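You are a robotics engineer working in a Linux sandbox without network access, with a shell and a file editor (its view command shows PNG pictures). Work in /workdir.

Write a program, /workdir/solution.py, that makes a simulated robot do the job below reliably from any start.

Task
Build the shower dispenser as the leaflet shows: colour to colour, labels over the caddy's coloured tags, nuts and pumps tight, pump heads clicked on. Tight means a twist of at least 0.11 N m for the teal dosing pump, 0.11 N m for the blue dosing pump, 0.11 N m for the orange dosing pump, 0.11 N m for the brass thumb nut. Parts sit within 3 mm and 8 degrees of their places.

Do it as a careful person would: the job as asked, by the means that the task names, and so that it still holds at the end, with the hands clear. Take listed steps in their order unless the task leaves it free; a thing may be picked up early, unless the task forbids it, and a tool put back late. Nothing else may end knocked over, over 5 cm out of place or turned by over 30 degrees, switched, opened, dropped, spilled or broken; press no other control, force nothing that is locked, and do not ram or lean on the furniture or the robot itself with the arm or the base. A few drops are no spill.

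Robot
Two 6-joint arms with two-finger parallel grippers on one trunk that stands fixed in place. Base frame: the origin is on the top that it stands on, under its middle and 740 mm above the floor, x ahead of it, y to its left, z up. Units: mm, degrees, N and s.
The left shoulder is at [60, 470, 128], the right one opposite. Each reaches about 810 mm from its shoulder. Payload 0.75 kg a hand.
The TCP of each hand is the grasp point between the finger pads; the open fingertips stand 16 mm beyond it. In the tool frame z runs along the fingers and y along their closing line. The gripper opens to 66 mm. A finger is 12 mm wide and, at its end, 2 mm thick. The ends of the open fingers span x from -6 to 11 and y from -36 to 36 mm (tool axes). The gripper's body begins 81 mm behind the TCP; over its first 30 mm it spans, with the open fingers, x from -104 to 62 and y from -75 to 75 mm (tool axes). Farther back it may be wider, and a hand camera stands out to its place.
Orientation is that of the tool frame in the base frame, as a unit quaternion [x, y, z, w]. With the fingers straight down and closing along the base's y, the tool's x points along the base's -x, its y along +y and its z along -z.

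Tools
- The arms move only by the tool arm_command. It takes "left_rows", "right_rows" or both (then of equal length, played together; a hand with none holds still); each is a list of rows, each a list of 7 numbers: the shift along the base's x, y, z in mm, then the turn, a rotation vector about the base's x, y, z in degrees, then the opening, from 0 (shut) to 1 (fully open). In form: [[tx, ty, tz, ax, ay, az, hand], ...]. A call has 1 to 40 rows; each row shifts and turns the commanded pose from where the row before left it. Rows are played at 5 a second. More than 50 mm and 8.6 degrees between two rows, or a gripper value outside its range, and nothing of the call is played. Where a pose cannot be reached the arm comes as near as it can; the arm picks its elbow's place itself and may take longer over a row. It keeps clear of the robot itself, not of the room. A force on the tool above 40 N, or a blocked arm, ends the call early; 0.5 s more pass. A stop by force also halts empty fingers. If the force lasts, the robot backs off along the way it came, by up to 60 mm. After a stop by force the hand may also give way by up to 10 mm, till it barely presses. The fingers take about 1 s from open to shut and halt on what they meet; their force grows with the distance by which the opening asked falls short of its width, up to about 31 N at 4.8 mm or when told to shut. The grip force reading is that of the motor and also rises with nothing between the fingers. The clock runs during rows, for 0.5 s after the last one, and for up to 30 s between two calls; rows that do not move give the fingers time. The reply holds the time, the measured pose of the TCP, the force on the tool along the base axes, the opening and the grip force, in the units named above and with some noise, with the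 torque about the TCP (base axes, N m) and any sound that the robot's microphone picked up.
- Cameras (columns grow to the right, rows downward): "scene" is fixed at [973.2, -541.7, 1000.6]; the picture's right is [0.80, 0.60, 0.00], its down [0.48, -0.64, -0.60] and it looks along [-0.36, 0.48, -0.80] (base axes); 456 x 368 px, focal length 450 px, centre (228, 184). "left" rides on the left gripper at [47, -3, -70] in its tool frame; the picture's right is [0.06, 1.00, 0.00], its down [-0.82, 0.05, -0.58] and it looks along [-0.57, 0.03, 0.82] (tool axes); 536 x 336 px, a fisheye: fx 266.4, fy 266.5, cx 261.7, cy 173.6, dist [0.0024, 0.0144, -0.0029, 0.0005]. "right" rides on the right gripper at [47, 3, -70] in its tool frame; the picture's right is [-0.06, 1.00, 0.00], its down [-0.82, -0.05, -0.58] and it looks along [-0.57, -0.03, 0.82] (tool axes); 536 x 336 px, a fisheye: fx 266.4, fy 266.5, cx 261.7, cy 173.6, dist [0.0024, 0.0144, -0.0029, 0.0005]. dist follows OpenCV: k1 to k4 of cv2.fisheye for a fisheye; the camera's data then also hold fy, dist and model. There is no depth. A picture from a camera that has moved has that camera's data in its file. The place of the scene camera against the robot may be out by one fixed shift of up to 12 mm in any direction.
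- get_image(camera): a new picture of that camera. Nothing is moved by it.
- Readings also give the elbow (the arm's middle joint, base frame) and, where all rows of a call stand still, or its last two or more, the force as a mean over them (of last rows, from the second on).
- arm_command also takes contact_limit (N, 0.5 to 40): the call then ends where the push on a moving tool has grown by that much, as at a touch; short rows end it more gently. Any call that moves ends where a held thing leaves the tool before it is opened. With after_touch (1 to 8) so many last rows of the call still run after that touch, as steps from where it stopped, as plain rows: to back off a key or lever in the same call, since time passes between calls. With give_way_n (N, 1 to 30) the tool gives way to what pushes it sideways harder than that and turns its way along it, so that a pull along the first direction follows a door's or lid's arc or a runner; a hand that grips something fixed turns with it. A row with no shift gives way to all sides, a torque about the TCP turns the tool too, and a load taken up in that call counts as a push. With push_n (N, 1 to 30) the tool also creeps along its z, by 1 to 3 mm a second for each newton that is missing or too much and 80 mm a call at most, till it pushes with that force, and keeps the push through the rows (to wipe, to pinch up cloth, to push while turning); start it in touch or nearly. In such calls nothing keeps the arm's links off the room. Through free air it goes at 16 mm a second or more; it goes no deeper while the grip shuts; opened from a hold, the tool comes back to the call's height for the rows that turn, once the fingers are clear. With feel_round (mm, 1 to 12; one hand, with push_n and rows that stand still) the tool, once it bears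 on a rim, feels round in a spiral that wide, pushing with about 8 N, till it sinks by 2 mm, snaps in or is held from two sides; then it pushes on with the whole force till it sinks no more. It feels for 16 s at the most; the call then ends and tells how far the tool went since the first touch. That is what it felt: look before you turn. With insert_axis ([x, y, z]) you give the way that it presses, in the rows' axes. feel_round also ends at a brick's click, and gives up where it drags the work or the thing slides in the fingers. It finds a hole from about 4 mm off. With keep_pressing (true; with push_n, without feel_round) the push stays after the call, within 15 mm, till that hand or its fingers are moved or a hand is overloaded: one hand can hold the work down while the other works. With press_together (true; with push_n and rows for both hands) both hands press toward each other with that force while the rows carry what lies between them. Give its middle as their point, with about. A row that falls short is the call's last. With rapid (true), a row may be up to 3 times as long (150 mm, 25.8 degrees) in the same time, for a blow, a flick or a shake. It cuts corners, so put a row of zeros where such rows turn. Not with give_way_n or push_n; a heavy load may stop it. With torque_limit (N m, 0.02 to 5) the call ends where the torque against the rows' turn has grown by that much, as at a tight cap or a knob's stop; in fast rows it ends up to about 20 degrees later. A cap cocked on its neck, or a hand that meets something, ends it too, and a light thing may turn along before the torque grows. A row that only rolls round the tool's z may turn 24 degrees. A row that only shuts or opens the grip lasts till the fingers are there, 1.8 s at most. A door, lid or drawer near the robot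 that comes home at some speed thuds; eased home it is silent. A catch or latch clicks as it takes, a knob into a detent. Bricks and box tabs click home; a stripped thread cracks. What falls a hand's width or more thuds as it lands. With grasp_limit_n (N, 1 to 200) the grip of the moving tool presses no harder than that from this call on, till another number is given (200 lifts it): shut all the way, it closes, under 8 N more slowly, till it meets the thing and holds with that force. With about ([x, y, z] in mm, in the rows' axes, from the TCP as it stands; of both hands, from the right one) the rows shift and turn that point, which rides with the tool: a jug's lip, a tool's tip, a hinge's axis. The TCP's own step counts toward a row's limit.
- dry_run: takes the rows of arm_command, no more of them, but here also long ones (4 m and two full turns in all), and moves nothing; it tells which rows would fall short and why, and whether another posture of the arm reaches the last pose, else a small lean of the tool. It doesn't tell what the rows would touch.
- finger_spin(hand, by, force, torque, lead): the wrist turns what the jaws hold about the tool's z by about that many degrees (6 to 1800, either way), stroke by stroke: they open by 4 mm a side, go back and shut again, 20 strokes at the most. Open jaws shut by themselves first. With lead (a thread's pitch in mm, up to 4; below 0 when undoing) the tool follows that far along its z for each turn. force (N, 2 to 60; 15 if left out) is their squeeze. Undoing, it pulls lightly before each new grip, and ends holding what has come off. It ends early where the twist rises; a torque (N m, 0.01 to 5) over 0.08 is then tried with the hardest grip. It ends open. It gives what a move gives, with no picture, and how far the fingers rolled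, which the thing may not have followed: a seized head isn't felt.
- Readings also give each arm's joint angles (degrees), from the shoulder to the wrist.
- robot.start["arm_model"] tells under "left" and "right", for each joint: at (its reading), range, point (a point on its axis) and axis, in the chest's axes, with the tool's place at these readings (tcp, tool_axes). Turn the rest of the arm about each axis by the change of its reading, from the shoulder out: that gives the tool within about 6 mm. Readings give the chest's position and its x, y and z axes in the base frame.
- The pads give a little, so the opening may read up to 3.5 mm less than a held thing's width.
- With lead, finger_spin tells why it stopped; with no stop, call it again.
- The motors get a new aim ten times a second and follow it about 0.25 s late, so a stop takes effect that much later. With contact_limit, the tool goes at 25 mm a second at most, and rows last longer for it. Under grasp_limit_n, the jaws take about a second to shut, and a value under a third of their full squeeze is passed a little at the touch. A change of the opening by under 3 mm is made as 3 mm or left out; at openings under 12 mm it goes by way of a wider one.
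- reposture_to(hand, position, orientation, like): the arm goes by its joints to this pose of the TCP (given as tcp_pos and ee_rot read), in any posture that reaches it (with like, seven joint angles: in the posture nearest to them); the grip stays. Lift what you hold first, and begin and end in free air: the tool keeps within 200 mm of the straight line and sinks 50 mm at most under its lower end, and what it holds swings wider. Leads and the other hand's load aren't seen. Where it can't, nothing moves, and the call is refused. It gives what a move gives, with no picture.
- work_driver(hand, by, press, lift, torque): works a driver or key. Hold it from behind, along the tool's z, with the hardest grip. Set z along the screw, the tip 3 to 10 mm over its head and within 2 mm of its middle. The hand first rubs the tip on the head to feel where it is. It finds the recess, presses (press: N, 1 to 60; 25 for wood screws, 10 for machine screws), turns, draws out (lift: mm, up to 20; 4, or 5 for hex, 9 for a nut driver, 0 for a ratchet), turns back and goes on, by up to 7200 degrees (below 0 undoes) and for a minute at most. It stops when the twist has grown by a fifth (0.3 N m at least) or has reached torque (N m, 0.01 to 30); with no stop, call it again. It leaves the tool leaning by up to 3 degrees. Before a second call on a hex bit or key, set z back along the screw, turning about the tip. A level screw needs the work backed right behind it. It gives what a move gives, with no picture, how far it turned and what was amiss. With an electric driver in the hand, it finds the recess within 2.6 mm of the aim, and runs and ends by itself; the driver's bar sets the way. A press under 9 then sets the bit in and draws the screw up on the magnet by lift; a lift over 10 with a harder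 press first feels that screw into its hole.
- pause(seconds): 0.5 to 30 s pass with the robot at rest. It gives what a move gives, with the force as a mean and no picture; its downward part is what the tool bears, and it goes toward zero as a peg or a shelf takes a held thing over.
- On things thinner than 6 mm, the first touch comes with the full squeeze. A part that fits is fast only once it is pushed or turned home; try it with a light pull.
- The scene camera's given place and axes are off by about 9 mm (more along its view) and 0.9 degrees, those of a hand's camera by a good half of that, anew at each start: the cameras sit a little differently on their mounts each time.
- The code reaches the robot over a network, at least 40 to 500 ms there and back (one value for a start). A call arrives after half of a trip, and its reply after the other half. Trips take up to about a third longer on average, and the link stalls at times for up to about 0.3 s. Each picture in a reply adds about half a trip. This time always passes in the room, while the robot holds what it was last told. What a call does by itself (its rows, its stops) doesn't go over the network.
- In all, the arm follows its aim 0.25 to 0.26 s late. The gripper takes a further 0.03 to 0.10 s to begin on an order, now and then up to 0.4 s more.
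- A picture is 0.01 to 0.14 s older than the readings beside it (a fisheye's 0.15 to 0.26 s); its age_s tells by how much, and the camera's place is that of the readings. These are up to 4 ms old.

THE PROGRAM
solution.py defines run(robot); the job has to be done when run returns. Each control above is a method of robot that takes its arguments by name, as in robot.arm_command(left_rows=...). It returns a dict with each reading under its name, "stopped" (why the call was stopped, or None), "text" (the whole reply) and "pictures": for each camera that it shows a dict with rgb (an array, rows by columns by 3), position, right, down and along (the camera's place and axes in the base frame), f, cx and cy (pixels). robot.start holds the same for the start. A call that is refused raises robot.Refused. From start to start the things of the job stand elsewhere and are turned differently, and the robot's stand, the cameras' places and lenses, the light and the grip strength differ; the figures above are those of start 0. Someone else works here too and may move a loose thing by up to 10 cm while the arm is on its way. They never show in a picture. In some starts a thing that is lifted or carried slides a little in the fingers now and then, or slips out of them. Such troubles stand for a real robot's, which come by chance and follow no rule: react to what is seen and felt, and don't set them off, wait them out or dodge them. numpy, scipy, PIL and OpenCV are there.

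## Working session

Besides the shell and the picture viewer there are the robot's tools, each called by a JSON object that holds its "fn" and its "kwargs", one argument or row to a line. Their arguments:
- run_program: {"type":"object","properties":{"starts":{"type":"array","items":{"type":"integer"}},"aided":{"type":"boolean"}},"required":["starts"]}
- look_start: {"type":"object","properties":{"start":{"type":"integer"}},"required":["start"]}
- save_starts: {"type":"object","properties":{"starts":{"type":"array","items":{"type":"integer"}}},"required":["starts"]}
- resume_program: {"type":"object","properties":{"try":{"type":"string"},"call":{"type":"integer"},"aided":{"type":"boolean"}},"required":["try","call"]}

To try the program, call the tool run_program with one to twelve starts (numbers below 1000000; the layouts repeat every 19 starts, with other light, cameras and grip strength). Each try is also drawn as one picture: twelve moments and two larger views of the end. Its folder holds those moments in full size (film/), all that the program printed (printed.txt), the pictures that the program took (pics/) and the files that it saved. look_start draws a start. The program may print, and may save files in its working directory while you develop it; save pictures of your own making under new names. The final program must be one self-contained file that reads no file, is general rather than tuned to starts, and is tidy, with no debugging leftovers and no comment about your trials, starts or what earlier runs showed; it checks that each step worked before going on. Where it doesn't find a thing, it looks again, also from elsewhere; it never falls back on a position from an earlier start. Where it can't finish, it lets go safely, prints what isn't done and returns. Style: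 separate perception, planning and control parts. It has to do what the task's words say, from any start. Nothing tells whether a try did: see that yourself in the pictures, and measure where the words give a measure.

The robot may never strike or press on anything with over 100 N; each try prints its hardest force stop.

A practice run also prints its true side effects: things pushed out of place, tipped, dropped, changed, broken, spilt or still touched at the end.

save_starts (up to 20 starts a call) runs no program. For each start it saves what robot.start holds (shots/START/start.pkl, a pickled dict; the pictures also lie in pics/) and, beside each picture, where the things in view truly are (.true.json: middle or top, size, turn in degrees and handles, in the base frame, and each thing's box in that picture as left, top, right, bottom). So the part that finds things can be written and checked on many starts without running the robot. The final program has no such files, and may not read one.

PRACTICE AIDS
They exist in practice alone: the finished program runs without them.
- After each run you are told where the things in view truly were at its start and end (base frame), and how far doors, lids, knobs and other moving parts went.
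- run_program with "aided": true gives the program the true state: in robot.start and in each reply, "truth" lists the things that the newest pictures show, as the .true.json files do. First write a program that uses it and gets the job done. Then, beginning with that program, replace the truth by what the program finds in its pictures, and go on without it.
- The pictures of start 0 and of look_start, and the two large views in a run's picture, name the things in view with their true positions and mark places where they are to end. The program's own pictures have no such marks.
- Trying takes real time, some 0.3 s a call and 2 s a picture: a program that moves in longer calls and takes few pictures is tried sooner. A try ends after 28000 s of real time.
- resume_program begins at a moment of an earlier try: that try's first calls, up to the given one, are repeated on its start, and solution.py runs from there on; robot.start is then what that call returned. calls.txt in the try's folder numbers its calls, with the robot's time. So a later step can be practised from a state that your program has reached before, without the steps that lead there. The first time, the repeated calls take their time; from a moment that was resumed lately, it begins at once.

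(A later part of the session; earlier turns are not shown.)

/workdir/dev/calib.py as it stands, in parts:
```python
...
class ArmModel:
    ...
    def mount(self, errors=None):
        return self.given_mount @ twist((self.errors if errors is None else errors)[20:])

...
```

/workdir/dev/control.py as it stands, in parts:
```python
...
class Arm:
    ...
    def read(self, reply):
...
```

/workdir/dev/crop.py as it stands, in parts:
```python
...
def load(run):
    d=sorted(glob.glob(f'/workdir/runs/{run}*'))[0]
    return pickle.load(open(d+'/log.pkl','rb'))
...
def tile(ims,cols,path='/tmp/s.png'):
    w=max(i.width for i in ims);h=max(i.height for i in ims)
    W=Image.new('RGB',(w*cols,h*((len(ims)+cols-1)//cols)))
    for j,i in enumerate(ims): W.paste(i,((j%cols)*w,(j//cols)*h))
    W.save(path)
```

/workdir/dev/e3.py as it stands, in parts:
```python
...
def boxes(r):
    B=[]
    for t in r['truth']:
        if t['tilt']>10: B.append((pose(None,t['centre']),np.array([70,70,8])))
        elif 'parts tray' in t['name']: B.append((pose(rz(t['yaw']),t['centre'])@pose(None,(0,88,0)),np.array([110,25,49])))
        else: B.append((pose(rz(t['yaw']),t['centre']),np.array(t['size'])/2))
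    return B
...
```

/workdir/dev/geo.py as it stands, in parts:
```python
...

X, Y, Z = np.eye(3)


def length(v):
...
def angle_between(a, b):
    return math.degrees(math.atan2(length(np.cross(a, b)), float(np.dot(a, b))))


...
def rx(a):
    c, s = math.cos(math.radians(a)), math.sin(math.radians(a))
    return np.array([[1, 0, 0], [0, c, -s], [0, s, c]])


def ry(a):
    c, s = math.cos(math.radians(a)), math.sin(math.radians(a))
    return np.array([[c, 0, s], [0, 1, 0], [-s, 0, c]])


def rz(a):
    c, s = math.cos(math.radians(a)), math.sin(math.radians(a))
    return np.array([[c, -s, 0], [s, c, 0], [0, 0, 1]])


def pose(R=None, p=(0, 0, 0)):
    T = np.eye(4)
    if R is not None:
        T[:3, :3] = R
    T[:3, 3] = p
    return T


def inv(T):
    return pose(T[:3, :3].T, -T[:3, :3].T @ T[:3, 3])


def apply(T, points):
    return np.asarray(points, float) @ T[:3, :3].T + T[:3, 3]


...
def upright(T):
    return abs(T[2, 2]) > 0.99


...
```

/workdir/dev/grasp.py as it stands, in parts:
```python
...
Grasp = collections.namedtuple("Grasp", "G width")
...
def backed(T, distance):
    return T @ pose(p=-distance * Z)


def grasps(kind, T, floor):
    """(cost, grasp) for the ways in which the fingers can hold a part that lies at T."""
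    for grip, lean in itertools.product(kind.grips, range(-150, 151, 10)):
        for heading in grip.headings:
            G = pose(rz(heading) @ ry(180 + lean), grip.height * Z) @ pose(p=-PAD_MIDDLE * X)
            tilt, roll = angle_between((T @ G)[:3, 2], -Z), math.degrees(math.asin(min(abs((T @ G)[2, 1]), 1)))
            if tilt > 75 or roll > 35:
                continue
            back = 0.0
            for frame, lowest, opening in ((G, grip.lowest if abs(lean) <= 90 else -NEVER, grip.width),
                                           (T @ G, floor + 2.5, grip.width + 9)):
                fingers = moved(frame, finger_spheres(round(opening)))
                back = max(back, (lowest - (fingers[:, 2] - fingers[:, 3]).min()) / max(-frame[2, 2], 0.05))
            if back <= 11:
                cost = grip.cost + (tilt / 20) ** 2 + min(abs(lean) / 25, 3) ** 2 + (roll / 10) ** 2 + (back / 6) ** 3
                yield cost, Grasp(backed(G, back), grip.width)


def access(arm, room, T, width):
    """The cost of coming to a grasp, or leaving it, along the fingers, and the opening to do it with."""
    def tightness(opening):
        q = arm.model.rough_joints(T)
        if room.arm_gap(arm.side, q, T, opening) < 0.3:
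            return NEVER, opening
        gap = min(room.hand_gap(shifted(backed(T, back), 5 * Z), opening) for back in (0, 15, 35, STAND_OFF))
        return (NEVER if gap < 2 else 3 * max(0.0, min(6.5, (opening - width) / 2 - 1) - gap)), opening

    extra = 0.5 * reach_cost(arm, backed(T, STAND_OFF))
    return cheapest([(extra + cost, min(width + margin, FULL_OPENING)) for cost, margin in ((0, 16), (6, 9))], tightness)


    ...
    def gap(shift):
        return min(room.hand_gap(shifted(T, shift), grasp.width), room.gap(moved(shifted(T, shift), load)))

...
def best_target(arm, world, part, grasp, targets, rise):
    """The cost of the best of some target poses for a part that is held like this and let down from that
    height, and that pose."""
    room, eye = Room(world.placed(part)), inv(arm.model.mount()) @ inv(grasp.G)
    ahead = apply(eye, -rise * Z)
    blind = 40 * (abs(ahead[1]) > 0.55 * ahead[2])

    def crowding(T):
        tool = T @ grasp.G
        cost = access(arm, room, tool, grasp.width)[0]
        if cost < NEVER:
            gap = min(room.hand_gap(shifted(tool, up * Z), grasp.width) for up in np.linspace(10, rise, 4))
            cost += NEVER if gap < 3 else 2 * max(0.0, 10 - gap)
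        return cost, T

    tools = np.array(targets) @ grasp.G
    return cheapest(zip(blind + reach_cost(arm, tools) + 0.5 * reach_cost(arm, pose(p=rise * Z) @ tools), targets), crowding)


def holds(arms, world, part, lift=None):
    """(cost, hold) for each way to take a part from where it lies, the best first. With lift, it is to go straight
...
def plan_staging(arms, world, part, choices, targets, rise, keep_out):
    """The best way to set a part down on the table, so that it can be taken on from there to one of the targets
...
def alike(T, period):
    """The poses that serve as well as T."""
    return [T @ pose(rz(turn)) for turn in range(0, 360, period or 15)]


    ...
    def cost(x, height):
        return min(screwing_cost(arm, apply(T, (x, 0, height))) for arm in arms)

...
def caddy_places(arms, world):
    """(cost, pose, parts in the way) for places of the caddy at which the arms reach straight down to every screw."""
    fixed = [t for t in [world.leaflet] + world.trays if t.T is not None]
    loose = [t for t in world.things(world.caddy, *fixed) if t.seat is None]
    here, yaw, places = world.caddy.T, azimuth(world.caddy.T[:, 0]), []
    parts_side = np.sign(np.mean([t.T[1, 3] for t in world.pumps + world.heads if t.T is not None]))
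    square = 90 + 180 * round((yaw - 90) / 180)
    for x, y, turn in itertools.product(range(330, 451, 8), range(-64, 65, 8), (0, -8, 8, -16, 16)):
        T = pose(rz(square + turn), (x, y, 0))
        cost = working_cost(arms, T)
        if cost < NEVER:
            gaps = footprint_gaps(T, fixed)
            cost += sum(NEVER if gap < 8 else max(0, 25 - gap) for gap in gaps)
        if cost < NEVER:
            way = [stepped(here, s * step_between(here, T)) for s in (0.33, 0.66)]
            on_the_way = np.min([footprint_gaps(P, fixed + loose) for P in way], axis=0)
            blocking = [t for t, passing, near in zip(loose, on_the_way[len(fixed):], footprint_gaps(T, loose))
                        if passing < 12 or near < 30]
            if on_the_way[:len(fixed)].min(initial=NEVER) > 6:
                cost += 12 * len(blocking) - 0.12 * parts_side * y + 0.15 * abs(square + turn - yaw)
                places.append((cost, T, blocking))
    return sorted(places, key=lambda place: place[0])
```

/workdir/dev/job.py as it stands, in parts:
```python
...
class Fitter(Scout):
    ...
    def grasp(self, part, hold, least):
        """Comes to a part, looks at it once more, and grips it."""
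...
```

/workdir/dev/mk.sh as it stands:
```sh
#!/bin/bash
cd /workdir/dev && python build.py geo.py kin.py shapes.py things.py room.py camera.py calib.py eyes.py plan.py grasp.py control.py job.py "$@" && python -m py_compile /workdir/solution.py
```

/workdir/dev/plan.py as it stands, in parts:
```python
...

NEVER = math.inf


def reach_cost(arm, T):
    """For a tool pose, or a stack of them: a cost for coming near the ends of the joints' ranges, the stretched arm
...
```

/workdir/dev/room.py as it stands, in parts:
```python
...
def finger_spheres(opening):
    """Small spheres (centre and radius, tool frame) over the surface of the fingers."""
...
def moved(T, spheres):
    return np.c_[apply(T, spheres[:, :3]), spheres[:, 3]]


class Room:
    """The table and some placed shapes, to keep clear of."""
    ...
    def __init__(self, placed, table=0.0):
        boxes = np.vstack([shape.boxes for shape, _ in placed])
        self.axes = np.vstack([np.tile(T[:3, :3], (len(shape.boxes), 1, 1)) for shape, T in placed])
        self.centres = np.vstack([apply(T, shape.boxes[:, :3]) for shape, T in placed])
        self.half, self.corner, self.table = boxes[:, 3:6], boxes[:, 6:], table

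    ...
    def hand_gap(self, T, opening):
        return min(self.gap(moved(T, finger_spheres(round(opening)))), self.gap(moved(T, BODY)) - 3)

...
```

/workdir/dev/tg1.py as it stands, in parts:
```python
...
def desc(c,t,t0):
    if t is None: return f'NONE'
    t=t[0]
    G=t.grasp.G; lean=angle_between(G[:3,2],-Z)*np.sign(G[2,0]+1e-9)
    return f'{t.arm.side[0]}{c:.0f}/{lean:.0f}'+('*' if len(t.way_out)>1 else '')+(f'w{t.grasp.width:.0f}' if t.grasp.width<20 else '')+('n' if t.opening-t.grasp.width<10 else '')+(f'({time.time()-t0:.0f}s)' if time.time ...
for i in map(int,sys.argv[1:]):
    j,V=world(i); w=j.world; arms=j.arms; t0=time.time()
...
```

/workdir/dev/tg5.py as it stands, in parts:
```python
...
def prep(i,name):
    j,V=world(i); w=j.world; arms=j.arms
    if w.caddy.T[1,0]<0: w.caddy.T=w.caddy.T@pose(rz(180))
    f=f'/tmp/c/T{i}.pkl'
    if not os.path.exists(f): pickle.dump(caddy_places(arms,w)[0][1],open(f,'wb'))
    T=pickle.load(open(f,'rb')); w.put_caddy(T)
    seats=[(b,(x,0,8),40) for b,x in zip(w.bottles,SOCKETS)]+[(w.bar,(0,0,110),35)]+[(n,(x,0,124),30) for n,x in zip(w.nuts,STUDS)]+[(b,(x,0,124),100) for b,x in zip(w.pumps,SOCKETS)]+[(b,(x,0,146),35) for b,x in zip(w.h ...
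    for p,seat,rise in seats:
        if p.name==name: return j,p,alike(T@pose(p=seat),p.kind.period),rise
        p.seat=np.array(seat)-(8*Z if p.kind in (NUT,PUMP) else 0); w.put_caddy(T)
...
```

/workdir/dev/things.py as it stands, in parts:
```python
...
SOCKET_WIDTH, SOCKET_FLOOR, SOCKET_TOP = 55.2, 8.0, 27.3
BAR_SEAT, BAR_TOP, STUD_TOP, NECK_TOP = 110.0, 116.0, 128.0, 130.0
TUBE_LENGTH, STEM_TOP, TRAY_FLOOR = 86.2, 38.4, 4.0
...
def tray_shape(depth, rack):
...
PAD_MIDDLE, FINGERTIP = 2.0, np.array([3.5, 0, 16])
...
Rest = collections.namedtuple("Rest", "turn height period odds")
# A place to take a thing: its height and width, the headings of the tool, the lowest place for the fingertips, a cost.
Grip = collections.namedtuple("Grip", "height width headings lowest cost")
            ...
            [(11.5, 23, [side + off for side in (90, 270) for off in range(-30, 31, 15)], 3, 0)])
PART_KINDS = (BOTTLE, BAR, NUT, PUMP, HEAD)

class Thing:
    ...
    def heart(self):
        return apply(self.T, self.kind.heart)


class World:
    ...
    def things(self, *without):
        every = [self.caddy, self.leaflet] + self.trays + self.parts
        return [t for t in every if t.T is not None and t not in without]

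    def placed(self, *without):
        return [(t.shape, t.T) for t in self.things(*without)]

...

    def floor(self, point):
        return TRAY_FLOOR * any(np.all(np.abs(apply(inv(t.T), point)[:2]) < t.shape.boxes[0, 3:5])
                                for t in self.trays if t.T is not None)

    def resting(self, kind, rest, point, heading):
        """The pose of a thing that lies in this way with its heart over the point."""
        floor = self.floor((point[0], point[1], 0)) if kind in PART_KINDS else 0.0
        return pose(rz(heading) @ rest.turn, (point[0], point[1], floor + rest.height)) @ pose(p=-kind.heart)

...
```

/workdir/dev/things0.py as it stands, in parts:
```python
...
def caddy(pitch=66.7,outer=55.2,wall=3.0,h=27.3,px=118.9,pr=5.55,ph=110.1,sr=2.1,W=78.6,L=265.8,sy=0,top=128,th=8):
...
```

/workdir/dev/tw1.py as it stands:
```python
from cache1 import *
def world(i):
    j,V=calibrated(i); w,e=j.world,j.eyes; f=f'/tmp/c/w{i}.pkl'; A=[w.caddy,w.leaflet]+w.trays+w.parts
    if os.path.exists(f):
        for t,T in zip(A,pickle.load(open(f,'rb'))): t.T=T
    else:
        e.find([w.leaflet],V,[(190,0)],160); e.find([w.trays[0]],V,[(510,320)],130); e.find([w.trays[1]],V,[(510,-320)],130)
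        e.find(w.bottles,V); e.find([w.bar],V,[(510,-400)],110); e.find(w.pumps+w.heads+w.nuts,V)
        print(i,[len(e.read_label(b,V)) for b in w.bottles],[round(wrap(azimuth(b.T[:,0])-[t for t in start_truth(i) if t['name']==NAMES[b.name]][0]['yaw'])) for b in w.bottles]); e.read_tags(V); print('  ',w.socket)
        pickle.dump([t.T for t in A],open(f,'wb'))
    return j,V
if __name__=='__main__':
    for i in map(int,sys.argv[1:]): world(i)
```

```bash
cd /workdir/dev; cp things.py old/things_v2.py; python - <<'E'
import re
s=open('things.py').read()
a=s.index('# A place to take a thing'); b=s.index('PART_KINDS =')
s=s[:a]+'''# A way to take a thing: the tool's pose in its frame, its width there, the lowest place for the fingertips, and a cost.
Grip = collections.namedtuple("Grip", "G width lowest cost")
UPRIGHT, LYING, ALL_ROUND = np.eye(3), ry(-90), range(0, 360, 15)


def across(height, width, headings, lowest, cost=0, aside=0.0):
    """Grips that close across a thing's axis, with these headings of the tool and at any lean."""
    return [Grip(pose(rz(heading) @ ry(180 + lean), (0, aside, height)) @ pose(p=-PAD_MIDDLE * X), width,
                 lowest if abs(lean) <= 90 else -NEVER, cost + min(abs(lean) / 25, 3) ** 2)
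            for heading in headings for lean in range(-150, 151, 10)]


def by_the_rim(height, width, radius, cost):
    """Grips that close along a thing's axis, with the fingertips that far from it."""
    return [Grip(pose(rz(heading) @ rx(side), height * Z) @ pose(p=-FINGERTIP - radius * Z), width, -NEVER, cost)
            for heading in range(0, 360, 6) for side in (90, -90)]


class Kind:
    """What the things of one sort share. The heart is the middle of the main body and bulk its radius; period is the
    turn about z after which a part serves equally well, 0 for a round one."""

    def __init__(self, build, heart, bulk, period, rests, grips=()):
        self.build, self.heart, self.bulk, self.period = build, heart * Z, bulk, period
        self.rests, self.grips = [Rest(*rest) for rest in rests], grips


CADDY = Kind(caddy_shape, 20, 40, 180, [(UPRIGHT, 20, 180, 1)], across(22, SOCKET_WIDTH, (0, 180), 11))
LEAFLET = Kind(leaflet_shape, 130, 90, 360, [(UPRIGHT, 130, 360, 1)])
PARTS_TRAY = Kind(lambda _: tray_shape(266, True), 12, 90, 360, [(UPRIGHT, 12, 360, 1)])
BOTTLE_TRAY = Kind(lambda _: tray_shape(278, False), 12, 90, 180, [(UPRIGHT, 12, 180, 1)])
BOTTLE = Kind(bottle_shape, 55, 26, 360, [(UPRIGHT, 55, 90, 1), (LYING, 24, 360, 0.9)],
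              across(115, 24, ALL_ROUND, 102.5) + across(84, 48, range(0, 360, 90), 60, 8))
BAR = Kind(bar_shape, 3, 22, 180, [(UPRIGHT, 15, 180, 1), (UPRIGHT, 3, 180, 0.9)],
           across(3, 44, (0, 180), -5) + across(5, 44, (0, 180), 1.2, 25))
NUT = Kind(nut_shape, 8, 12, 0, [(UPRIGHT, 8, 0, 1), (LYING, 12.8, 180, 0.8)], across(10, 25.6, ALL_ROUND, 2.5))
PUMP = Kind(pump_shape, 9, 15, 0,
            [(ry(-88), 16.5, 360, 1)] + [(ry(tilt - 90), z, 360, 0.9) for tilt, z in ((14, 26), (20, 18), (-10, 17))],
            across(9.5, 32.4, ALL_ROUND, -3) + by_the_rim(9.3, 18.6, 8.5, 20) + across(-11.5, 12.8, ALL_ROUND, -NEVER, 16)
            + across(32, 9, ALL_ROUND, -NEVER, 35) + across(-40, 4.3, ALL_ROUND, -NEVER, 30)
            + across(-72, 4.3, ALL_ROUND, -NEVER, 40))
HEAD = Kind(head_shape, 9, 11, 360,
            [(UPRIGHT, 9, 360, 1), (rx(180), 9, 360, 0.8)] + [(LYING @ rz(roll), 11.5, 360, 0.8) for roll in (-14, 194)],
            across(11.5, 23, [side + off for side in (90, 270) for off in range(-30, 31, 15)], 3)
            + across(13.5, 43.2, (0, 180), 3, 22, -10.1))
'''+s[b:]
s=s.replace('''    def floor(self, point):
        return TRAY_FLOOR * any(np.all(np.abs(apply(inv(t.T), point)[:2]) < t.shape.boxes[0, 3:5])
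                                for t in self.trays if t.T is not None)
''','''    def floor(self, point):
        """The height of what lies under a point: the table, a tray, the caddy's base or the fitted bar."""
        surfaces = [(tray, TRAY_FLOOR) for tray in self.trays] + [(self.caddy, SOCKET_FLOOR)]
        surfaces += [(self.bar, BAR_TOP)] * bool(self.bar.seat is not None and point[2] > BAR_TOP)
        return max([0.0] + [height for t, height in surfaces if t.T is not None
                            and np.all(np.abs(apply(inv(t.T), point)[:2]) < t.shape.boxes[0, 3:5])])
''').replace('''        floor = self.floor((point[0], point[1], 0)) if kind in PART_KINDS else 0.0''','''        floor = self.floor(np.r_[point, 0][:3]) if kind in PART_KINDS else 0.0''')
open('things.py','w').write(s)
s=open('geo.py').read()
s=s.replace("X, Y, Z = np.eye(3)\n","X, Y, Z = np.eye(3)\nNEVER = math.inf\n"); open('geo.py','w').write(s)
s=open('plan.py').read()
s=s.replace("NEVER = math.inf\n\n\n","\n"); open('plan.py','w').write(s)
s=open('grasp.py').read()
a=s.index('def grasps('); b=s.index('def access(')
s=s[:a]+'''def grasps(kind, T, floor):
    """(cost, grasp) for the ways in which the fingers can hold a part that lies at T."""
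    for grip in kind.grips:
        tool = T @ grip.G
        tilt, roll = math.degrees(math.acos(np.clip(-tool[2, 2], -1, 1))), math.degrees(math.asin(min(abs(tool[2, 1]), 1)))
        if tilt > 75 or roll > 35:
            continue
        back = 0.0
        for frame, lowest, opening in ((grip.G, grip.lowest, grip.width), (tool, floor + 2.5, grip.width + 9)):
            fingers = moved(frame, finger_spheres(round(opening)))
            back = max(back, (lowest - (fingers[:, 2] - fingers[:, 3]).min()) / max(-frame[2, 2], 0.05))
        if back <= 11:
            yield grip.cost + (tilt / 20) ** 2 + (roll / 10) ** 2 + (back / 6) ** 3, Grasp(backed(grip.G, back), grip.width)


'''+s[b:]
s=s.replace('''    room, eye = Room(world.placed(part)), inv(arm.model.mount()) @ inv(grasp.G)
    ahead = apply(eye, -rise * Z)
    blind = 40 * (abs(ahead[1]) > 0.55 * ahead[2])
''','''    room, eye = Room(world.placed(part)), grasp.G @ arm.model.mount()
    ahead = apply(inv(eye), -rise * Z)
    blind = 40 * bool(upright(targets[0]) and abs(ahead[1]) > 0.62 * ahead[2])
    blind += max(0.0, 42 - np.abs(eye[:2, 3]).max()) / 3 if part.kind is BOTTLE else 0
''')
s=s.replace("0.12 * parts_side * y","0.35 * parts_side * min(parts_side * y, 32) * parts_side").replace("0.35 * parts_side * min(parts_side * y, 32) * parts_side","0.35 * min(parts_side * y, 36)")
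open('grasp.py','w').write(s)
s=open('room.py').read()
s=s.replace('''        boxes = np.vstack([shape.boxes for shape, _ in placed])
        self.axes = np.vstack([np.tile(T[:3, :3], (len(shape.boxes), 1, 1)) for shape, T in placed])
        self.centres = np.vstack([apply(T, shape.boxes[:, :3]) for shape, T in placed])
''','''        boxes = np.array([box for shape, _ in placed for box in shape.boxes]).reshape(-1, 7)
        frames = np.array([T for shape, T in placed for _ in shape.boxes]).reshape(-1, 4, 4)
        self.axes = frames[:, :3, :3]
        self.centres = (self.axes @ boxes[:, :3, None])[..., 0] + frames[:, :3, 3]
''')
open('room.py','w').write(s)
E
cat shapes.py | sed -n 1,99p; sed -i 's/(w.bar,(0,0,110),35)/(w.bar,(0,0,110),38)/; s/(x,0,124),30)/(x,0,122),28)/; s/(x,0,124),100)/(x,0,123),105)/; s/(x,0,146),35)/(x,0,153),26)/' tg1.py tg5.py; sed -i 's/if t.grasp.width<20 else/if t.grasp.width<20 or 43<t.grasp.width<44 else/' tg1.py;  export OMP_NUM_THREADS=1 OPENBLAS_NUM_THREADS=1; (python tg1.py 0 2 4 6 8 10 12 14 16 18 > /tmp/ga.txt 2>&1 &) ; python tg1.py 1 3 5 7 9 11 13 15 17 > /tmp/gb.txt 2>&1; while pgrep -f tg1.py >/dev/null; do sleep 2; done; cat /tmp/ga.txt /tmp/gb.txt | sort -n
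```

```text
from kin import *
# ======================================================================================
# Shapes of the things
# ======================================================================================


def circle(radius, centre=(0, 0), sides=32):
    a = np.arange(sides) * 2 * np.pi / sides
    return np.c_[np.cos(a), np.sin(a)] * radius + centre


def rectangle(width, depth, corner=0.0, centre=(0, 0)):
    half = np.array([width, depth]) / 2 - corner
    arc = np.linspace(0, np.pi / 2, 5) if corner else [0.0]
    return np.array([half * sign + corner * np.array([math.cos(a + k * np.pi / 2), math.sin(a + k * np.pi / 2)])
                     for k, sign in enumerate([(1, 1), (-1, 1), (-1, -1), (1, -1)]) for a in arc]) + centre


def at_height(outline, z):
    return np.c_[outline, np.full(len(outline), z)]


class Shape:
    """A rigid thing: sample points on its edges, convex solids that hide what lies behind them, and rounded
    boxes (centre, half sizes, corner radius) to keep clear of."""

    def __init__(self, spacing):
        self.spacing = spacing
        self.solids, self.boxes, self.outlines, self.samples, self.paints = [], [], [], [], []

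    def edge(self, a, b, first, second, paint, drawn=False):
        """An edge between two faces. It shows where it is an outline, or, if drawn, wherever the first face does."""
        a, b = np.asarray(a, float), np.asarray(b, float)
        count = max(1, int(length(b - a) / self.spacing + 0.43))
        for s in (np.arange(count) + 0.5) / count:
            self.samples.append(np.r_[a + s * (b - a), unit(b - a), first, second, drawn])
            self.paints.append(paint)

    def ring(self, corners, face, paint, hole=False):
        """A closed edge drawn on a face, anticlockwise seen from outside; the paint is inside it, or round a hole."""
        for a, b in zip(corners, np.roll(corners, -1, 0)):
            self.edge(a, b, face, unit(np.cross(b - a, face)) * (-1 if hole else 1), paint, True)

    def loft(self, sections, paint, foot=True, top=True, corner=0.0, solid=True):
        """A convex body through (outline, height) sections. Without foot or top, that rim is left out."""
        rings = [at_height(outline, z) for outline, z in sections]
        n = len(rings[0])
        bands = [[unit(np.cross(lo[(i + 1) % n] - lo[i], hi[i] - lo[i])) for i in range(n)]
                 for lo, hi in zip(rings, rings[1:])]
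        planes = [np.r_[-Z, -rings[0][0, 2]], np.r_[Z, rings[-1][0, 2]]]
        for band, lo in zip(bands, rings):
            planes += [np.r_[band[i], band[i] @ lo[i]] for i in range(0, n, 2 if n > 20 else 1)]
        low, high = np.vstack(rings).min(0), np.vstack(rings).max(0)
        if solid:
            self.solids.append((np.array(planes), (low + high) / 2, length(high - low) / 2))
            self.boxes.append(np.r_[(low + high) / 2, (high - low) / 2, corner])
            self.outlines.append(np.vstack(rings))
        faces = [[-Z] * n] + bands + [[Z] * n]
        for k, i in itertools.product(range(len(rings)), range(n if paint else 0)):
            if (foot or k > 0) and (top or k < len(rings) - 1):
                self.edge(rings[k][i], rings[k][(i + 1) % n], faces[k][i], faces[k + 1][i], paint)
            if k:
                self.edge(rings[k - 1][i], rings[k][i], faces[k][i - 1], faces[k][i], paint)

    def prism(self, outline, z0, z1, paint, **options):
        self.loft([(outline, z0), (outline, z1)], paint, **options)

    def lathe(self, profile, paint, centre=(0, 0), **options):
        widest = max(r for r, _ in profile)
        sides = 32 if widest > 6 else 16
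        self.loft([(circle(r, centre, sides), z) for r, z in profile], paint, corner=widest, **options)

    def add(self, other, offset):
        self.samples += [row + np.r_[offset, np.zeros(10)] for row in other.samples]
        self.paints += list(other.paints)
        self.solids += [(np.c_[planes[:, :3], planes[:, 3] + planes[:, :3] @ offset], centre + offset, radius)
                        for planes, centre, radius in other.solids]

    def done(self):
        samples = np.array(self.samples).reshape(-1, 13)
        self.points, self.tangents, self.first, self.second = (samples[:, k:k + 3] for k in (0, 3, 6, 9))
        self.drawn, self.paints, self.boxes = samples[:, 12] > 0, np.array(self.paints), np.array(self.boxes)
        self.middle = (self.points.min(0) + self.points.max(0)) / 2
        self.radius = np.linalg.norm(self.points - self.middle, axis=1).max()
        return self

    def hides(self, eye, points, shrink=0.4):
        """Which of the points cannot be seen from the eye (both in this shape's frame)."""
        hidden = np.zeros(len(points), bool)
        rays = points - eye
        squares = (rays ** 2).sum(1)
        for planes, centre, radius in self.solids:
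            along = np.clip(rays @ (centre - eye) / squares, 0, 1)
            near = np.flatnonzero(((eye + along[:, None] * rays - centre) ** 2).sum(1) < radius ** 2)
            if len(near):
                rate = rays[near] @ planes[:, :3].T
                cut = (planes[:, 3] - shrink - planes[:, :3] @ eye) / np.where(np.abs(rate) < 1e-9, 1e-9, rate)
                hidden[near] |= np.where(rate < 0, cut, 0).max(1) < np.where(rate >= 0, cut, 1).min(1).clip(max=1)
        return hidden
0 -8 [346.  32.] 90 [] 4s C:l3/-20 r4/-10 r7/-10 r18/30 | r11/20 | l9/30 l3/0 | l22/60 l72/70*w9>NONE[16] NONE>l35/-110[300,351] | NONE>l9/0[500,180] l9/30 l2/0
1 0 [338.  40.] 82 ['orange pump'] 4s C:r7/-20 r1/-10 r7/-10 r20/30 | r13/-20 | l9/30 l3/0 | l67/70w9>l36/100n[304,503] l22/40 NONE>l54/90*w19[559,135] | l34/20w43n>l9/0[500,135] l3/10 l13/10
2 17 [362.  24.] 98 [] 3s C:r3/-20 r1/-10 r6/-10 r16/30 | r11/20 | l12/40 l3/0 | NONE>l30/-110[600,504] l109/90w9>l28/100[496,127] NONE>l80/-90*w4[304,458] | NONE>l11/0[500,135] l30/-10w43n>l9/0[500,495] NONE>l9/20[450,495]
3 -11 [346.  40.] 82 [] 4s C:r3/-20 r1/-10 r10/-10 r17/40 | r13/-20 | l9/-20 l3/0 | l52/70w9>l30/70[354,503] l61/60*w9>l44/-70*n[304,458] l61/70*>l38/70*[300,351] | l32/20w43n>l8/0[500,135] l3/10 l2/0
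4 -12 [338.  40.] 90 [] 4s C:r6/-20 r1/-10 r6/-10 r18/30 | r11/20 | l20/-20* l3/0 | l22/60 l24/50n NONE>l35/-100n[496,127] | l33/20w43n>l9/0[500,135] l28/30w43 l2/0
5 3 [362.  32.] 90 [] 4s C:l12/-20 r1/-10 r12/20 r19/40 | r13/-20 | l9/30 l3/0 | l16/60 NONE>l69/110*w4[354,503] l52/70w9>l41/90w19[559,135] | l39/-30w43n>l10/0[500,135] l7/30 l11/40
6 15 [338.  32.] 90 ['teal pump', 'orange pump'] 4s C:r3/-20 r0/0 r5/-10 r18/40 | r13/-20 | l9/30 l3/0 | NONE>NONE[0] l72/-70>l27/-70(6s)[496,503] l42/70>l34/-70[496,82] | l35/20w43n>l10/0[500,135] NONE>l9/10[500,135] l8/0n
7 26 [370.  40.] 90 ['blue pump'] 3s C:l3/-20 r6/-10 r14/20 r27/30 | r13/20 | l8/30 l3/0 | l21/60 l65/70w9n>l77/-80w9[496,127] l34/60>l34/-60[604,503] | l33/30w43n>l10/0[500,135] l5/20 l2/0
8 -6 [338.  40.] 98 [] 4s C:r3/-20 r2/-10 r10/20 r23/30 | r11/20 | l8/30 l3/0 | NONE>l51/90w19[559,45] l19/60 l24/50n | NONE>l10/0[450,90] l12/40 l2/0
9 -1 [354.  32.] 98 [] 4s C:r5/-20 r12/20 r13/20 r18/30 | r13/-20 | NONE>l27/-10n[500,180] l3/0 | l53/60w9>l31/110[496,172] l58/70w9>l28/100[600,549] NONE>l34/-120[550,549] | l36/-30w43n>l11/0[500,180] l3/10 NONE>l20/40n[500,540]
10 11 [346. -24.] 90 [] 4s C:r15/-20 r1/-10 r1/0 r10/20 | r9/0 | l13/40 l3/0 | l32/60*>l41/70*(7s)[300,396] l39/60>l35/-60[496,127] l80/70w9>l41/90w19[496,127] | l40/30w43n>l14/0[500,135] l35/20w43n>l10/0[500,495] l15/30
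11 2 [354.  24.] 90 [] 4s C:r3/-20 r1/-10 r5/-10 r17/40 | r13/20 | l9/30 l3/0 | NONE>NONE[0] NONE>l39/-130[500,54] l20/60 | l36/30w43n>l13/0[300,315] NONE>l24/30n[500,495] l8/0n
12 13 [346. -32.] 90 [] 4s C:r3/-20 r1/-10 r1/0 r8/-10 | r8/0 | l14/40 l13/0* | l20/60 l23/30 l42/70*>l40/70*[304,368] | NONE>l16/0[300,315] l5/20 l9/0
13 -4 [354.  40.] 82 [] 4s C:r3/-20 r1/-10 r11/20 r27/30 | r13/-20 | l8/30 l3/0 | l18/50 NONE>l37/-130[600,504] l29/60 | l31/20w43n>l10/0[500,135] l3/10 l2/0
14 12 [338.  40.] 90 ['teal pump', 'orange pump'] 4s C:r2/-10 r9/10 r10/-10 r16/40 | r13/-20 | l8/30 l3/0 | NONE>l55/-120*n[450,54] NONE>l73/-80*w4[496,127] NONE>NONE[0] | l33/20w43n>l8/0[500,135] l6/0 l2/0
15 -5 [354.  32.] 90 [] 4s C:r3/-20 r1/-10 r10/-10 r19/30 | r11/20 | l9/30 l3/0 | l18/50 l28/50* NONE>l34/-120[600,504] | l35/30w43n>l11/0[500,135] l29/10w43n l2/0
16 9 [354.  40.] 90 ['blue pump'] 4s C:r3/-10 r1/-10 r11/20 r21/30 | r11/20 | l9/30 l3/0 | l50/60w9>l39/90w19[558,536] l61/70w9>l34/-70[496,82] l26/40n | l33/20w43n>l9/0[500,135] l13/0 NONE>l11/30[450,495]
17 -2 [362.  32.] 98 [] 4s C:r3/-20 r1/-10 r9/-10 r19/30 | r11/20 | l11/30 l3/0 | l69/70w9>l38/100[304,368] l21/60 l69/70w9>l38/-100[550,126] | NONE>l12/0[500,135] l3/10 l10/40
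18 2 [346.  40.] 90 ['orange pump'] 4s C:r3/-20 r1/-10 r9/20 r17/40 | r13/20 | l9/30 l4/10 | l26/60* l51/60w9>l36/-60[604,127] l68/70w9>l31/-100[300,306] | l33/20w43n>l10/0[500,135] NONE>l37/20w43[350,315] l2/0
```

```bash
cd /workdir/dev; cat > tg6.py <<'E'
from tg5 import *
for i,n in ((11,'teal pump'),(0,'blue pump'),(2,'orange pump'),(5,'blue pump')):
    j,p,A,rise=prep(i,n); w=j.world; withp=Room(w.placed()); arm=j.arms[0]
    print(i,'pump in tray frame',apply(inv(w.trays[0].T),[p.heart(),apply(p.T,-86*Z)]))
    for c,g in grasps(p.kind,p.T,w.floor(p.heart())):
        T=p.T@g.G
        if g.width==18.6 and reach_cost(arm,T)<NEVER:
            o=g.width+9; gaps=[Room([(t.shape,t.T)],-99).hand_gap(T,o) for t in w.things()]; k=int(np.argmin(gaps))
            if angle_between(T[:3,2],-Z)>38: print('  ',T[:3,2],'x up' if T[2,0]>0 else 'x dn',round(c),round(float(reach_cost(arm,T))),w.things()[k].name,round(gaps[k],1),'table',round(Room([]).hand_gap(T,o),1),'fing',round(withp.gap(moved(T,finger_spheres(round(o)))),1),access(arm,withp,T,g.width))
E
OMP_NUM_THREADS=1 python tg6.py
```

```text
11 pump in tray frame [[ -36.2   94.4   20.3]
 [-123.7  131.1   17. ]]
0 pump in tray frame [[-110.8  122.1   24.9]
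 [ -90.1   29.5   19.3]]
   [-0.2  0.8 -0.6] x up 27 6 locking bar -20.6 table -1.6 fing 0.8 (inf, None)
   [-0.2  0.7 -0.7] x up 26 2 caddy -10.3 table 14.1 fing 2.1 (inf, None)
   [-0.2  0.6 -0.7] x up 25 0 locking bar -21.0 table 22.0 fing 2.1 (inf, None)
   [ 0.1 -0.7 -0.7] x dn 25 0 parts tray -18.5 table 22.0 fing -3.9 (inf, None)
   [ 0.1 -0.7 -0.7] x dn 26 2 parts tray -24.6 table 22.0 fing -2.6 (inf, None)
   [ 0.2 -0.8 -0.6] x dn 27 3 parts tray -14.2 table 22.0 fing -4.7 (inf, None)
   [ 0.2 -0.8 -0.5] x dn 29 4 parts tray -13.5 table 16.8 fing -2.3 (inf, None)
   [ 0.2 -0.9 -0.4] x dn 31 7 parts tray -24.1 table 5.4 fing -5.5 (inf, None)
   [ 0.2 -0.9 -0.3] x dn 33 10 parts tray -19.6 table -6.0 fing -2.1 (inf, None)
   [-0.2  0.8 -0.6] x dn 27 7 locking bar -13.7 table 22.0 fing 2.1 (inf, None)
   [-0.2  0.7 -0.7] x dn 26 4 locking bar -14.8 table 22.0 fing 2.1 (inf, None)
   [-0.2  0.6 -0.7] x dn 25 2 locking bar -25.6 table 22.0 fing 2.1 (inf, None)
   [ 0.1 -0.7 -0.7] x up 25 0 parts tray -23.2 table 22.0 fing -2.4 (inf, None)
   [ 0.1 -0.7 -0.7] x up 26 2 parts tray -20.6 table 13.2 fing -5.1 (inf, None)
   [ 0.2 -0.8 -0.6] x up 27 3 parts tray -9.5 table -2.5 fing -2.2 (inf, None)
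   [ 0.2 -0.8 -0.5] x up 29 4 parts tray -19.6 table -18.0 fing -4.7 (inf, None)
   [ 0.2 -0.9 -0.4] x up 31 5 parts tray -24.3 table -33.0 fing -2.1 (inf, None)
   [ 0.2 -0.9 -0.3] x up 33 6 parts tray -13.0 table -47.6 fing -2.1 (inf, None)
2 pump in tray frame [[-14.   96.5  20.5]
 [-42.2 187.1  15.7]]
   [ 0.2 -0.9 -0.3] x up 33 5 parts tray -21.5 table -50.9 fing 0.6 (inf, None)
   [ 0.2 -0.9 -0.4] x up 31 4 parts tray -26.0 table -36.4 fing 0.5 (inf, None)
   [ 0.2 -0.8 -0.5] x up 29 4 parts tray -20.0 table -21.3 fing -2.6 (inf, None)
   [ 0.2 -0.8 -0.6] x up 27 3 parts tray -18.1 table -5.8 fing -2.6 (inf, None)
   [ 0.2 -0.7 -0.7] x up 26 2 parts tray -24.2 table 9.9 fing -4.6 (inf, None)
   [ 0.2 -0.6 -0.7] x up 25 0 parts tray -23.7 table 22.0 fing -2.1 (inf, None)
   [-0.1  0.7 -0.7] x dn 24 1 parts tray -12.7 table 22.0 fing -4.1 (inf, None)
   [-0.1  0.7 -0.7] x dn 26 1 parts tray -5.9 table 21.9 fing -4.1 (inf, None)
   [-0.1  0.8 -0.6] x dn 27 1 parts tray -5.1 table 20.8 fing -4.5 (inf, None)
   [-0.2  0.9 -0.5] x dn 29 2 parts tray -11.6 table 13.3 fing -5.5 (inf, None)
   [-0.2  0.9 -0.4] x dn 31 5 parts tray -11.9 table 1.9 fing -3.1 (inf, None)
   [-0.2  0.9 -0.3] x dn 33 8 parts tray -21.6 table -9.5 fing -4.9 (inf, None)
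   [ 0.2 -0.9 -0.3] x dn 33 12 parts tray -23.6 table -9.7 fing 1.5 (inf, None)
   [ 0.2 -0.9 -0.4] x dn 31 9 parts tray -24.6 table 1.8 fing -4.4 (inf, None)
   [ 0.2 -0.8 -0.5] x dn 29 6 parts tray -16.6 table 13.2 fing -0.5 (inf, None)
   [ 0.2 -0.8 -0.6] x dn 27 3 parts tray -22.1 table 20.8 fing -4.2 (inf, None)
   [ 0.2 -0.7 -0.7] x dn 26 1 parts tray -25.3 table 21.9 fing -2.1 (inf, None)
   [ 0.2 -0.6 -0.7] x dn 25 0 parts tray -19.0 table 22.0 fing -5.9 (inf, None)
   [-0.1  0.7 -0.7] x up 24 0 parts tray -8.8 table 22.0 fing -4.1 (inf, None)
   [-0.1  0.7 -0.7] x up 26 0 parts tray -5.0 table 10.1 fing -5.0 (inf, None)
   [-0.1  0.8 -0.6] x up 27 0 parts tray -10.2 table -5.6 fing -5.7 (inf, None)
   [-0.2  0.9 -0.5] x up 29 1 parts tray -12.3 table -21.1 fing -1.7 (inf, None)
   [-0.2  0.9 -0.4] x up 31 4 parts tray -16.7 table -36.2 fing -2.1 (inf, None)
   [-0.2  0.9 -0.3] x up 33 7 parts tray -21.2 table -50.8 fing -4.2 (inf, None)
5 pump in tray frame [[ 69.5 117.3  19.9]
 [ 17.4 196.7  16.8]]
   [ 0.3 -0.9 -0.3] x up 33 1 parts tray -2.4 table -54.1 fing -2.4 (inf, None)
   [ 0.3 -0.9 -0.4] x up 31 1 parts tray -1.8 table -39.6 fing -1.8 (inf, None)
   [ 0.3 -0.8 -0.5] x up 29 0 parts tray -1.6 table -24.6 fing -1.6 (inf, None)
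   [ 0.3 -0.8 -0.6] x up 28 0 parts tray -2.6 table -9.2 fing -2.6 (inf, None)
   [ 0.3 -0.7 -0.7] x up 26 0 parts tray -1.7 table 6.5 fing -1.7 (inf, None)
   [ 0.2 -0.6 -0.7] x up 25 0 parts tray -2.2 table 22.0 fing -2.2 (inf, None)
   [-0.2  0.6 -0.8] x dn 24 1 parts tray -19.9 table 22.0 fing -5.1 (inf, None)
   [-0.2  0.7 -0.7] x dn 25 1 parts tray -24.2 table 22.0 fing -2.1 (inf, None)
   [-0.2  0.8 -0.6] x dn 27 2 parts tray -12.7 table 20.9 fing -4.5 (inf, None)
   [-0.2  0.8 -0.5] x dn 29 2 parts tray -15.0 table 15.4 fing -1.4 (inf, None)
   [-0.3  0.9 -0.4] x dn 30 3 parts tray -25.4 table 4.0 fing -3.8 (inf, None)
   [-0.3  0.9 -0.3] x dn 33 4 parts tray -18.1 table -7.5 fing -0.8 (inf, None)
   [ 0.3 -0.9 -0.3] x dn 33 6 parts tray -2.0 table -12.6 fing -2.0 (inf, None)
   [ 0.3 -0.9 -0.4] x dn 31 4 parts tray -1.3 table -1.2 fing -1.3 (inf, None)
   [ 0.3 -0.8 -0.5] x dn 29 2 parts tray -2.8 table 10.3 fing -2.8 (inf, None)
   [ 0.3 -0.8 -0.6] x dn 28 0 parts tray -1.9 table 20.4 fing -1.9 (inf, None)
   [ 0.3 -0.7 -0.7] x dn 26 0 parts tray -2.4 table 21.6 fing -2.4 (inf, None)
   [ 0.2 -0.6 -0.7] x dn 25 0 parts tray -3.0 table 22.0 fing -3.0 (inf, None)
   [-0.2  0.6 -0.8] x up 24 0 parts tray -24.5 table 22.0 fing -2.2 (inf, None)
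   [-0.2  0.7 -0.7] x up 25 0 parts tray -19.1 table 13.6 fing -4.8 (inf, None)
   [-0.2  0.8 -0.6] x up 27 0 parts tray -11.1 table -2.1 fing -3.6 (inf, None)
   [-0.2  0.8 -0.5] x up 29 0 teal pump head -21.0 table -17.7 fing -1.8 (inf, None)
   [-0.3  0.9 -0.4] x up 30 0 parts tray -24.8 table -32.9 fing 2.1 (inf, None)
   [-0.3  0.9 -0.3] x up 33 1 parts tray -22.2 table -47.6 fing -2.8 (inf, None)
```

```bash
cd /workdir/dev; cat > tg7.py <<'E'
from tg5 import *
from tg1 import desc
E
sed -i 's/^for i in map(int,sys.argv\[1:\]):/for i in map(int,sys.argv[1:] if __name__=="__main__" else []):/' tg1.py
cat >> tg7.py <<'E'
for i,n in ((11,'teal pump'),(0,'blue pump'),(2,'orange pump'),(5,'blue pump'),(14,'blue pump'),(14,'orange pump'),(14,'teal pump'),(6,'teal pump'),(7,'blue pump')):
    j,V=world(i); w=j.world; p=[t for t in w.parts if t.name==n][0]; T=pickle.load(open(f'/tmp/c/T{i}.pkl','rb')) if os.path.exists(f'/tmp/c/T{i}.pkl') else caddy_places(j.arms,w)[0][1]
    H=holds(j.arms,w,p); A=alike(T@pose(p=(0,0,123)),0); t0=time.time()
    c,t=plan_staging(j.arms,w,p,H,A,105,[(w.caddy.shape,T)])
    print(i,n,len(H),[(round(c),h.grasp.width,round(h.grasp.G[2,3])) for c,h in H[:3]],desc(c,t,t0),t and t[1][:2,3])
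E
OMP_NUM_THREADS=1 python tg7.py; python - <<'E'
import pickle
C=pickle.load(open('/workdir/runs/025_start6/calls.pkl','rb'))
for j in C[0][2]['arm_model']['left']['joints']: print(j['range'])
E
```

```text
11 teal pump 0 [] NONE None
0 blue pump 27 [(19, 32.4, 11), (21, 32.4, 10), (33, 18.6, 9)] l45/90*w19 [300. 351.]
2 orange pump 7 [(59, 4.3, -70), (66, 4.3, -39), (67, 4.3, -70)] l70/-90*w4 [304.5 457.8]
5 blue pump 34 [(50, 4.3, -43), (50, 4.3, -40), (53, 4.3, -43)] l60/110*w4 [354.5 502.8]
14 blue pump 7 [(47, 4.3, -37), (49, 18.6, 9), (51, 4.3, -37)] l57/-80*w4 [300. 306.]
14 orange pump 42 [(10, 32.4, 11), (11, 32.4, 10), (16, 32.4, 10)] l21/-100 [300. 351.]
14 teal pump 41 [(8, 32.4, 11), (10, 32.4, 9), (12, 32.4, 10)] l18/50 [550. 126.]
6 teal pump 63 [(13, 32.4, 16), (13, 32.4, 15), (13, 32.4, 15)] l25/-60 [304.5 367.8]
7 blue pump 12 [(21, 18.6, 9), (28, 18.6, 9), (41, 12.8, -13)] l33/90w19 [304.5 397.2]Traceback (most recent call last):
  File "<stdin>", line 3, in <module>
KeyError: 'joints'
```

```bash
cd /workdir/dev; python - <<'E'
import pickle
C=pickle.load(open('/workdir/runs/025_start6/calls.pkl','rb'))
m=C[0][2]['arm_model']['left']
print(m if not isinstance(m,dict) else {k:(v if k!='joints' else '') for k,v in m.items()})
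E
cat calib.py
```

```text
{'at': [49.71, 5.18, 0.01, 71.9, 0.05, 104.19, 49.41], 'range': [[-175.0, 175.0], [-104.0, 70.0], [0.0, 0.0], [2.0, 178.0], [-175.0, 175.0], [-105.0, 126.0], [-175.0, 175.0]], 'point': [[60.0, 470.0, -48.0], [60.0, 470.0, 0.0], [60.0, 470.0, 0.0], [115.9, 404.1, 293.4], [241.9, 255.4, 338.2], [304.9, 181.0, 360.5], [303.4, 182.8, 255.8]], 'axis': [[0.0, 0.0, -1.0], [0.7628, 0.6466, 0.0], [0.0, 0.0, 0.0], [0.7628, 0.6466, 0.0], [-0.6302, 0.7435, -0.2236], [0.7629, 0.6465, -0.0009], [0.015, -0.0163, 0.9998]], 'slides': [False, False, False, False, False, False, False], 'tcp': [302.0, 184.3, 160.8], 'tool_axes': [[-0.9999, 0.0046, 0.0143], [0.0048, 0.9999, 0.0162], [-0.0142, 0.0163, -0.9998]]}
from camera import *
# ======================================================================================
# Perception: where hands, cameras and things truly are
# ======================================================================================


class ArmModel:
    """Turns joint readings into true poses. Its errors are the joints' offsets, their flex under weight, a twist of
    the shoulder, the lengths of the two long links, and a twist of the camera on its mount."""

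    SIGMA = np.r_[1.5, 1.5, 2, 3, 3, 5,  1e-3, 0.03, 0.15, 0.3, 0.3, 0.4,  4, 4, 2, 0.2, 0.2, 1e-3,  1, 1,
                  4, 4, 7, 0.4, 0.4, 0.4]

    def __init__(self, side, mount):
        self.side, self.given_mount = side, mount
        self.errors = np.zeros(len(self.SIGMA))

    def tool(self, q, errors=None, weight=None):
        e = self.errors if errors is None else errors
        weight = weight_torques(self.side, q) if weight is None else weight
        T, _, points = chain(self.side, q + e[:6] + e[6:12] * weight)
        T = shifted(T, e[18] * unit(points[2] - points[1]) + e[19] * unit(points[3] - points[2]) - points[0])
        return shifted(twist(e[12:18]) @ T, points[0])

    def mount(self, errors=None):
        return self.given_mount @ twist((self.errors if errors is None else errors)[20:])

    def camera(self, view, errors=None):
        return self.tool(view.joints, errors, view.weight) @ self.mount(errors)

    def rough_joints(self, T):
        """Joint readings for a tool pose, or a stack of them, leaving out the smaller errors."""
        shoulder = pose(p=SHOULDER[self.side])
        return ik(self.side, shoulder @ inv(shoulder @ twist(self.errors[12:18])) @ T) - self.errors[:6]

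    def joints_for(self, T):
        """Joint readings at which the tool truly has the pose T; None if it is out of reach."""
        q = self.rough_joints(T)
        for _ in range(2 if within_limits(q) else 0):
            q += np.linalg.solve(jacobian(self.side, q), step_between(self.tool(q), T))
        return q if within_limits(q) else None


class SceneModel:
    """The fixed camera; its errors are a twist of its given place."""

    SIGMA = np.array([10, 10, 15, 0.8, 0.8, 0.8])

    def __init__(self):
        self.errors = np.zeros(6)

    def camera(self, view, errors=None):
        return view.given @ twist(self.errors if errors is None else errors)


def small_twists(poses):
    turns = poses[:, [2, 0, 1], [1, 2, 0]] - poses[:, [1, 2, 0], [2, 0, 1]]
    return np.c_[poses[:, :3, 3], np.degrees(turns / 2)]


def calibrate(models, groups):
    """Sets the models' errors so that all sightings agree, and returns the things' poses. A group is (guess, sigma,
    sightings) of one thing that stood still; without a guess, the sightings are of the fingers."""
    sizes = [len(m.errors) for m in models] + [6] * len(groups)
    spans = [slice(end - size, end) for size, end in zip(sizes, np.cumsum(sizes))]
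    sigma = np.concatenate([m.SIGMA for m in models] + [s for _, s, _ in groups])
    x = np.concatenate([m.errors for m in models] + [np.zeros(6 * len(groups))])
    links = [(s, guess, spans[models.index(s.view.model)], span, s.equations(0.25, 0.08))
             for (guess, _, seen), span in zip(groups, spans[len(models):]) for s in seen]
    for tolerance in (1000, 100, 30, 10, 5, 4, 4):
        H, g, eyes = np.diag(1 / sigma ** 2), x / sigma ** 2, {}
        for s, guess, own, thing, (A, b) in links:
            model, key = s.view.model, (id(s.view), guess is None)
            if key not in eyes:
                nudged = x[own] + 0.01 * np.eye(len(x[own]) + 1, len(x[own]), -1)
                eyes[key] = np.array([inv(model.mount(e) if guess is None else model.camera(s.view, e)) for e in nudged])
            seen = eyes[key] if guess is None else eyes[key] @ guess @ twist(x[thing])
            r = A @ untwist(inv(s.T) @ seen[0]) - b
            J = np.zeros((6, len(x)))
            J[:, own] = A @ small_twists(inv(seen[0]) @ seen[1:]).T / 0.01
            J[:, thing] = 0 if guess is None else A
            s.misfit = length(r)
            weight = 1 / (1 + r @ r / tolerance ** 2)
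            H, g = H + weight * J.T @ J, g + weight * J.T @ r
        x -= np.linalg.solve(H, g)
    for model, span in zip(models, spans):
        model.errors = x[span]
    return [None if guess is None else guess @ twist(x[span]) for (guess, _, _), span in zip(groups, spans[len(models):])]


def fuse(guess, sigma, sightings):
    """The pose of a thing, believed to lie within sigma of the guess, from sightings by cameras of known place."""
    T, prior = guess, precision(sigma)
    equations = [s.equations(*s.view.doubt) for s in sightings]
    for tolerance in (100, 10, 4, 4):
        H, g = prior.copy(), prior @ untwist(inv(guess) @ T)
        for s, (A, b) in zip(sightings, equations):
            r = A @ untwist(inv(s.view.camera @ s.T) @ T) - b
            s.misfit = length(r)
            weight = 1 / (1 + r @ r / tolerance ** 2)
            H, g = H + weight * A.T @ A, g + weight * A.T @ r
        T = T @ twist(-np.linalg.solve(H, g))
    return T
```

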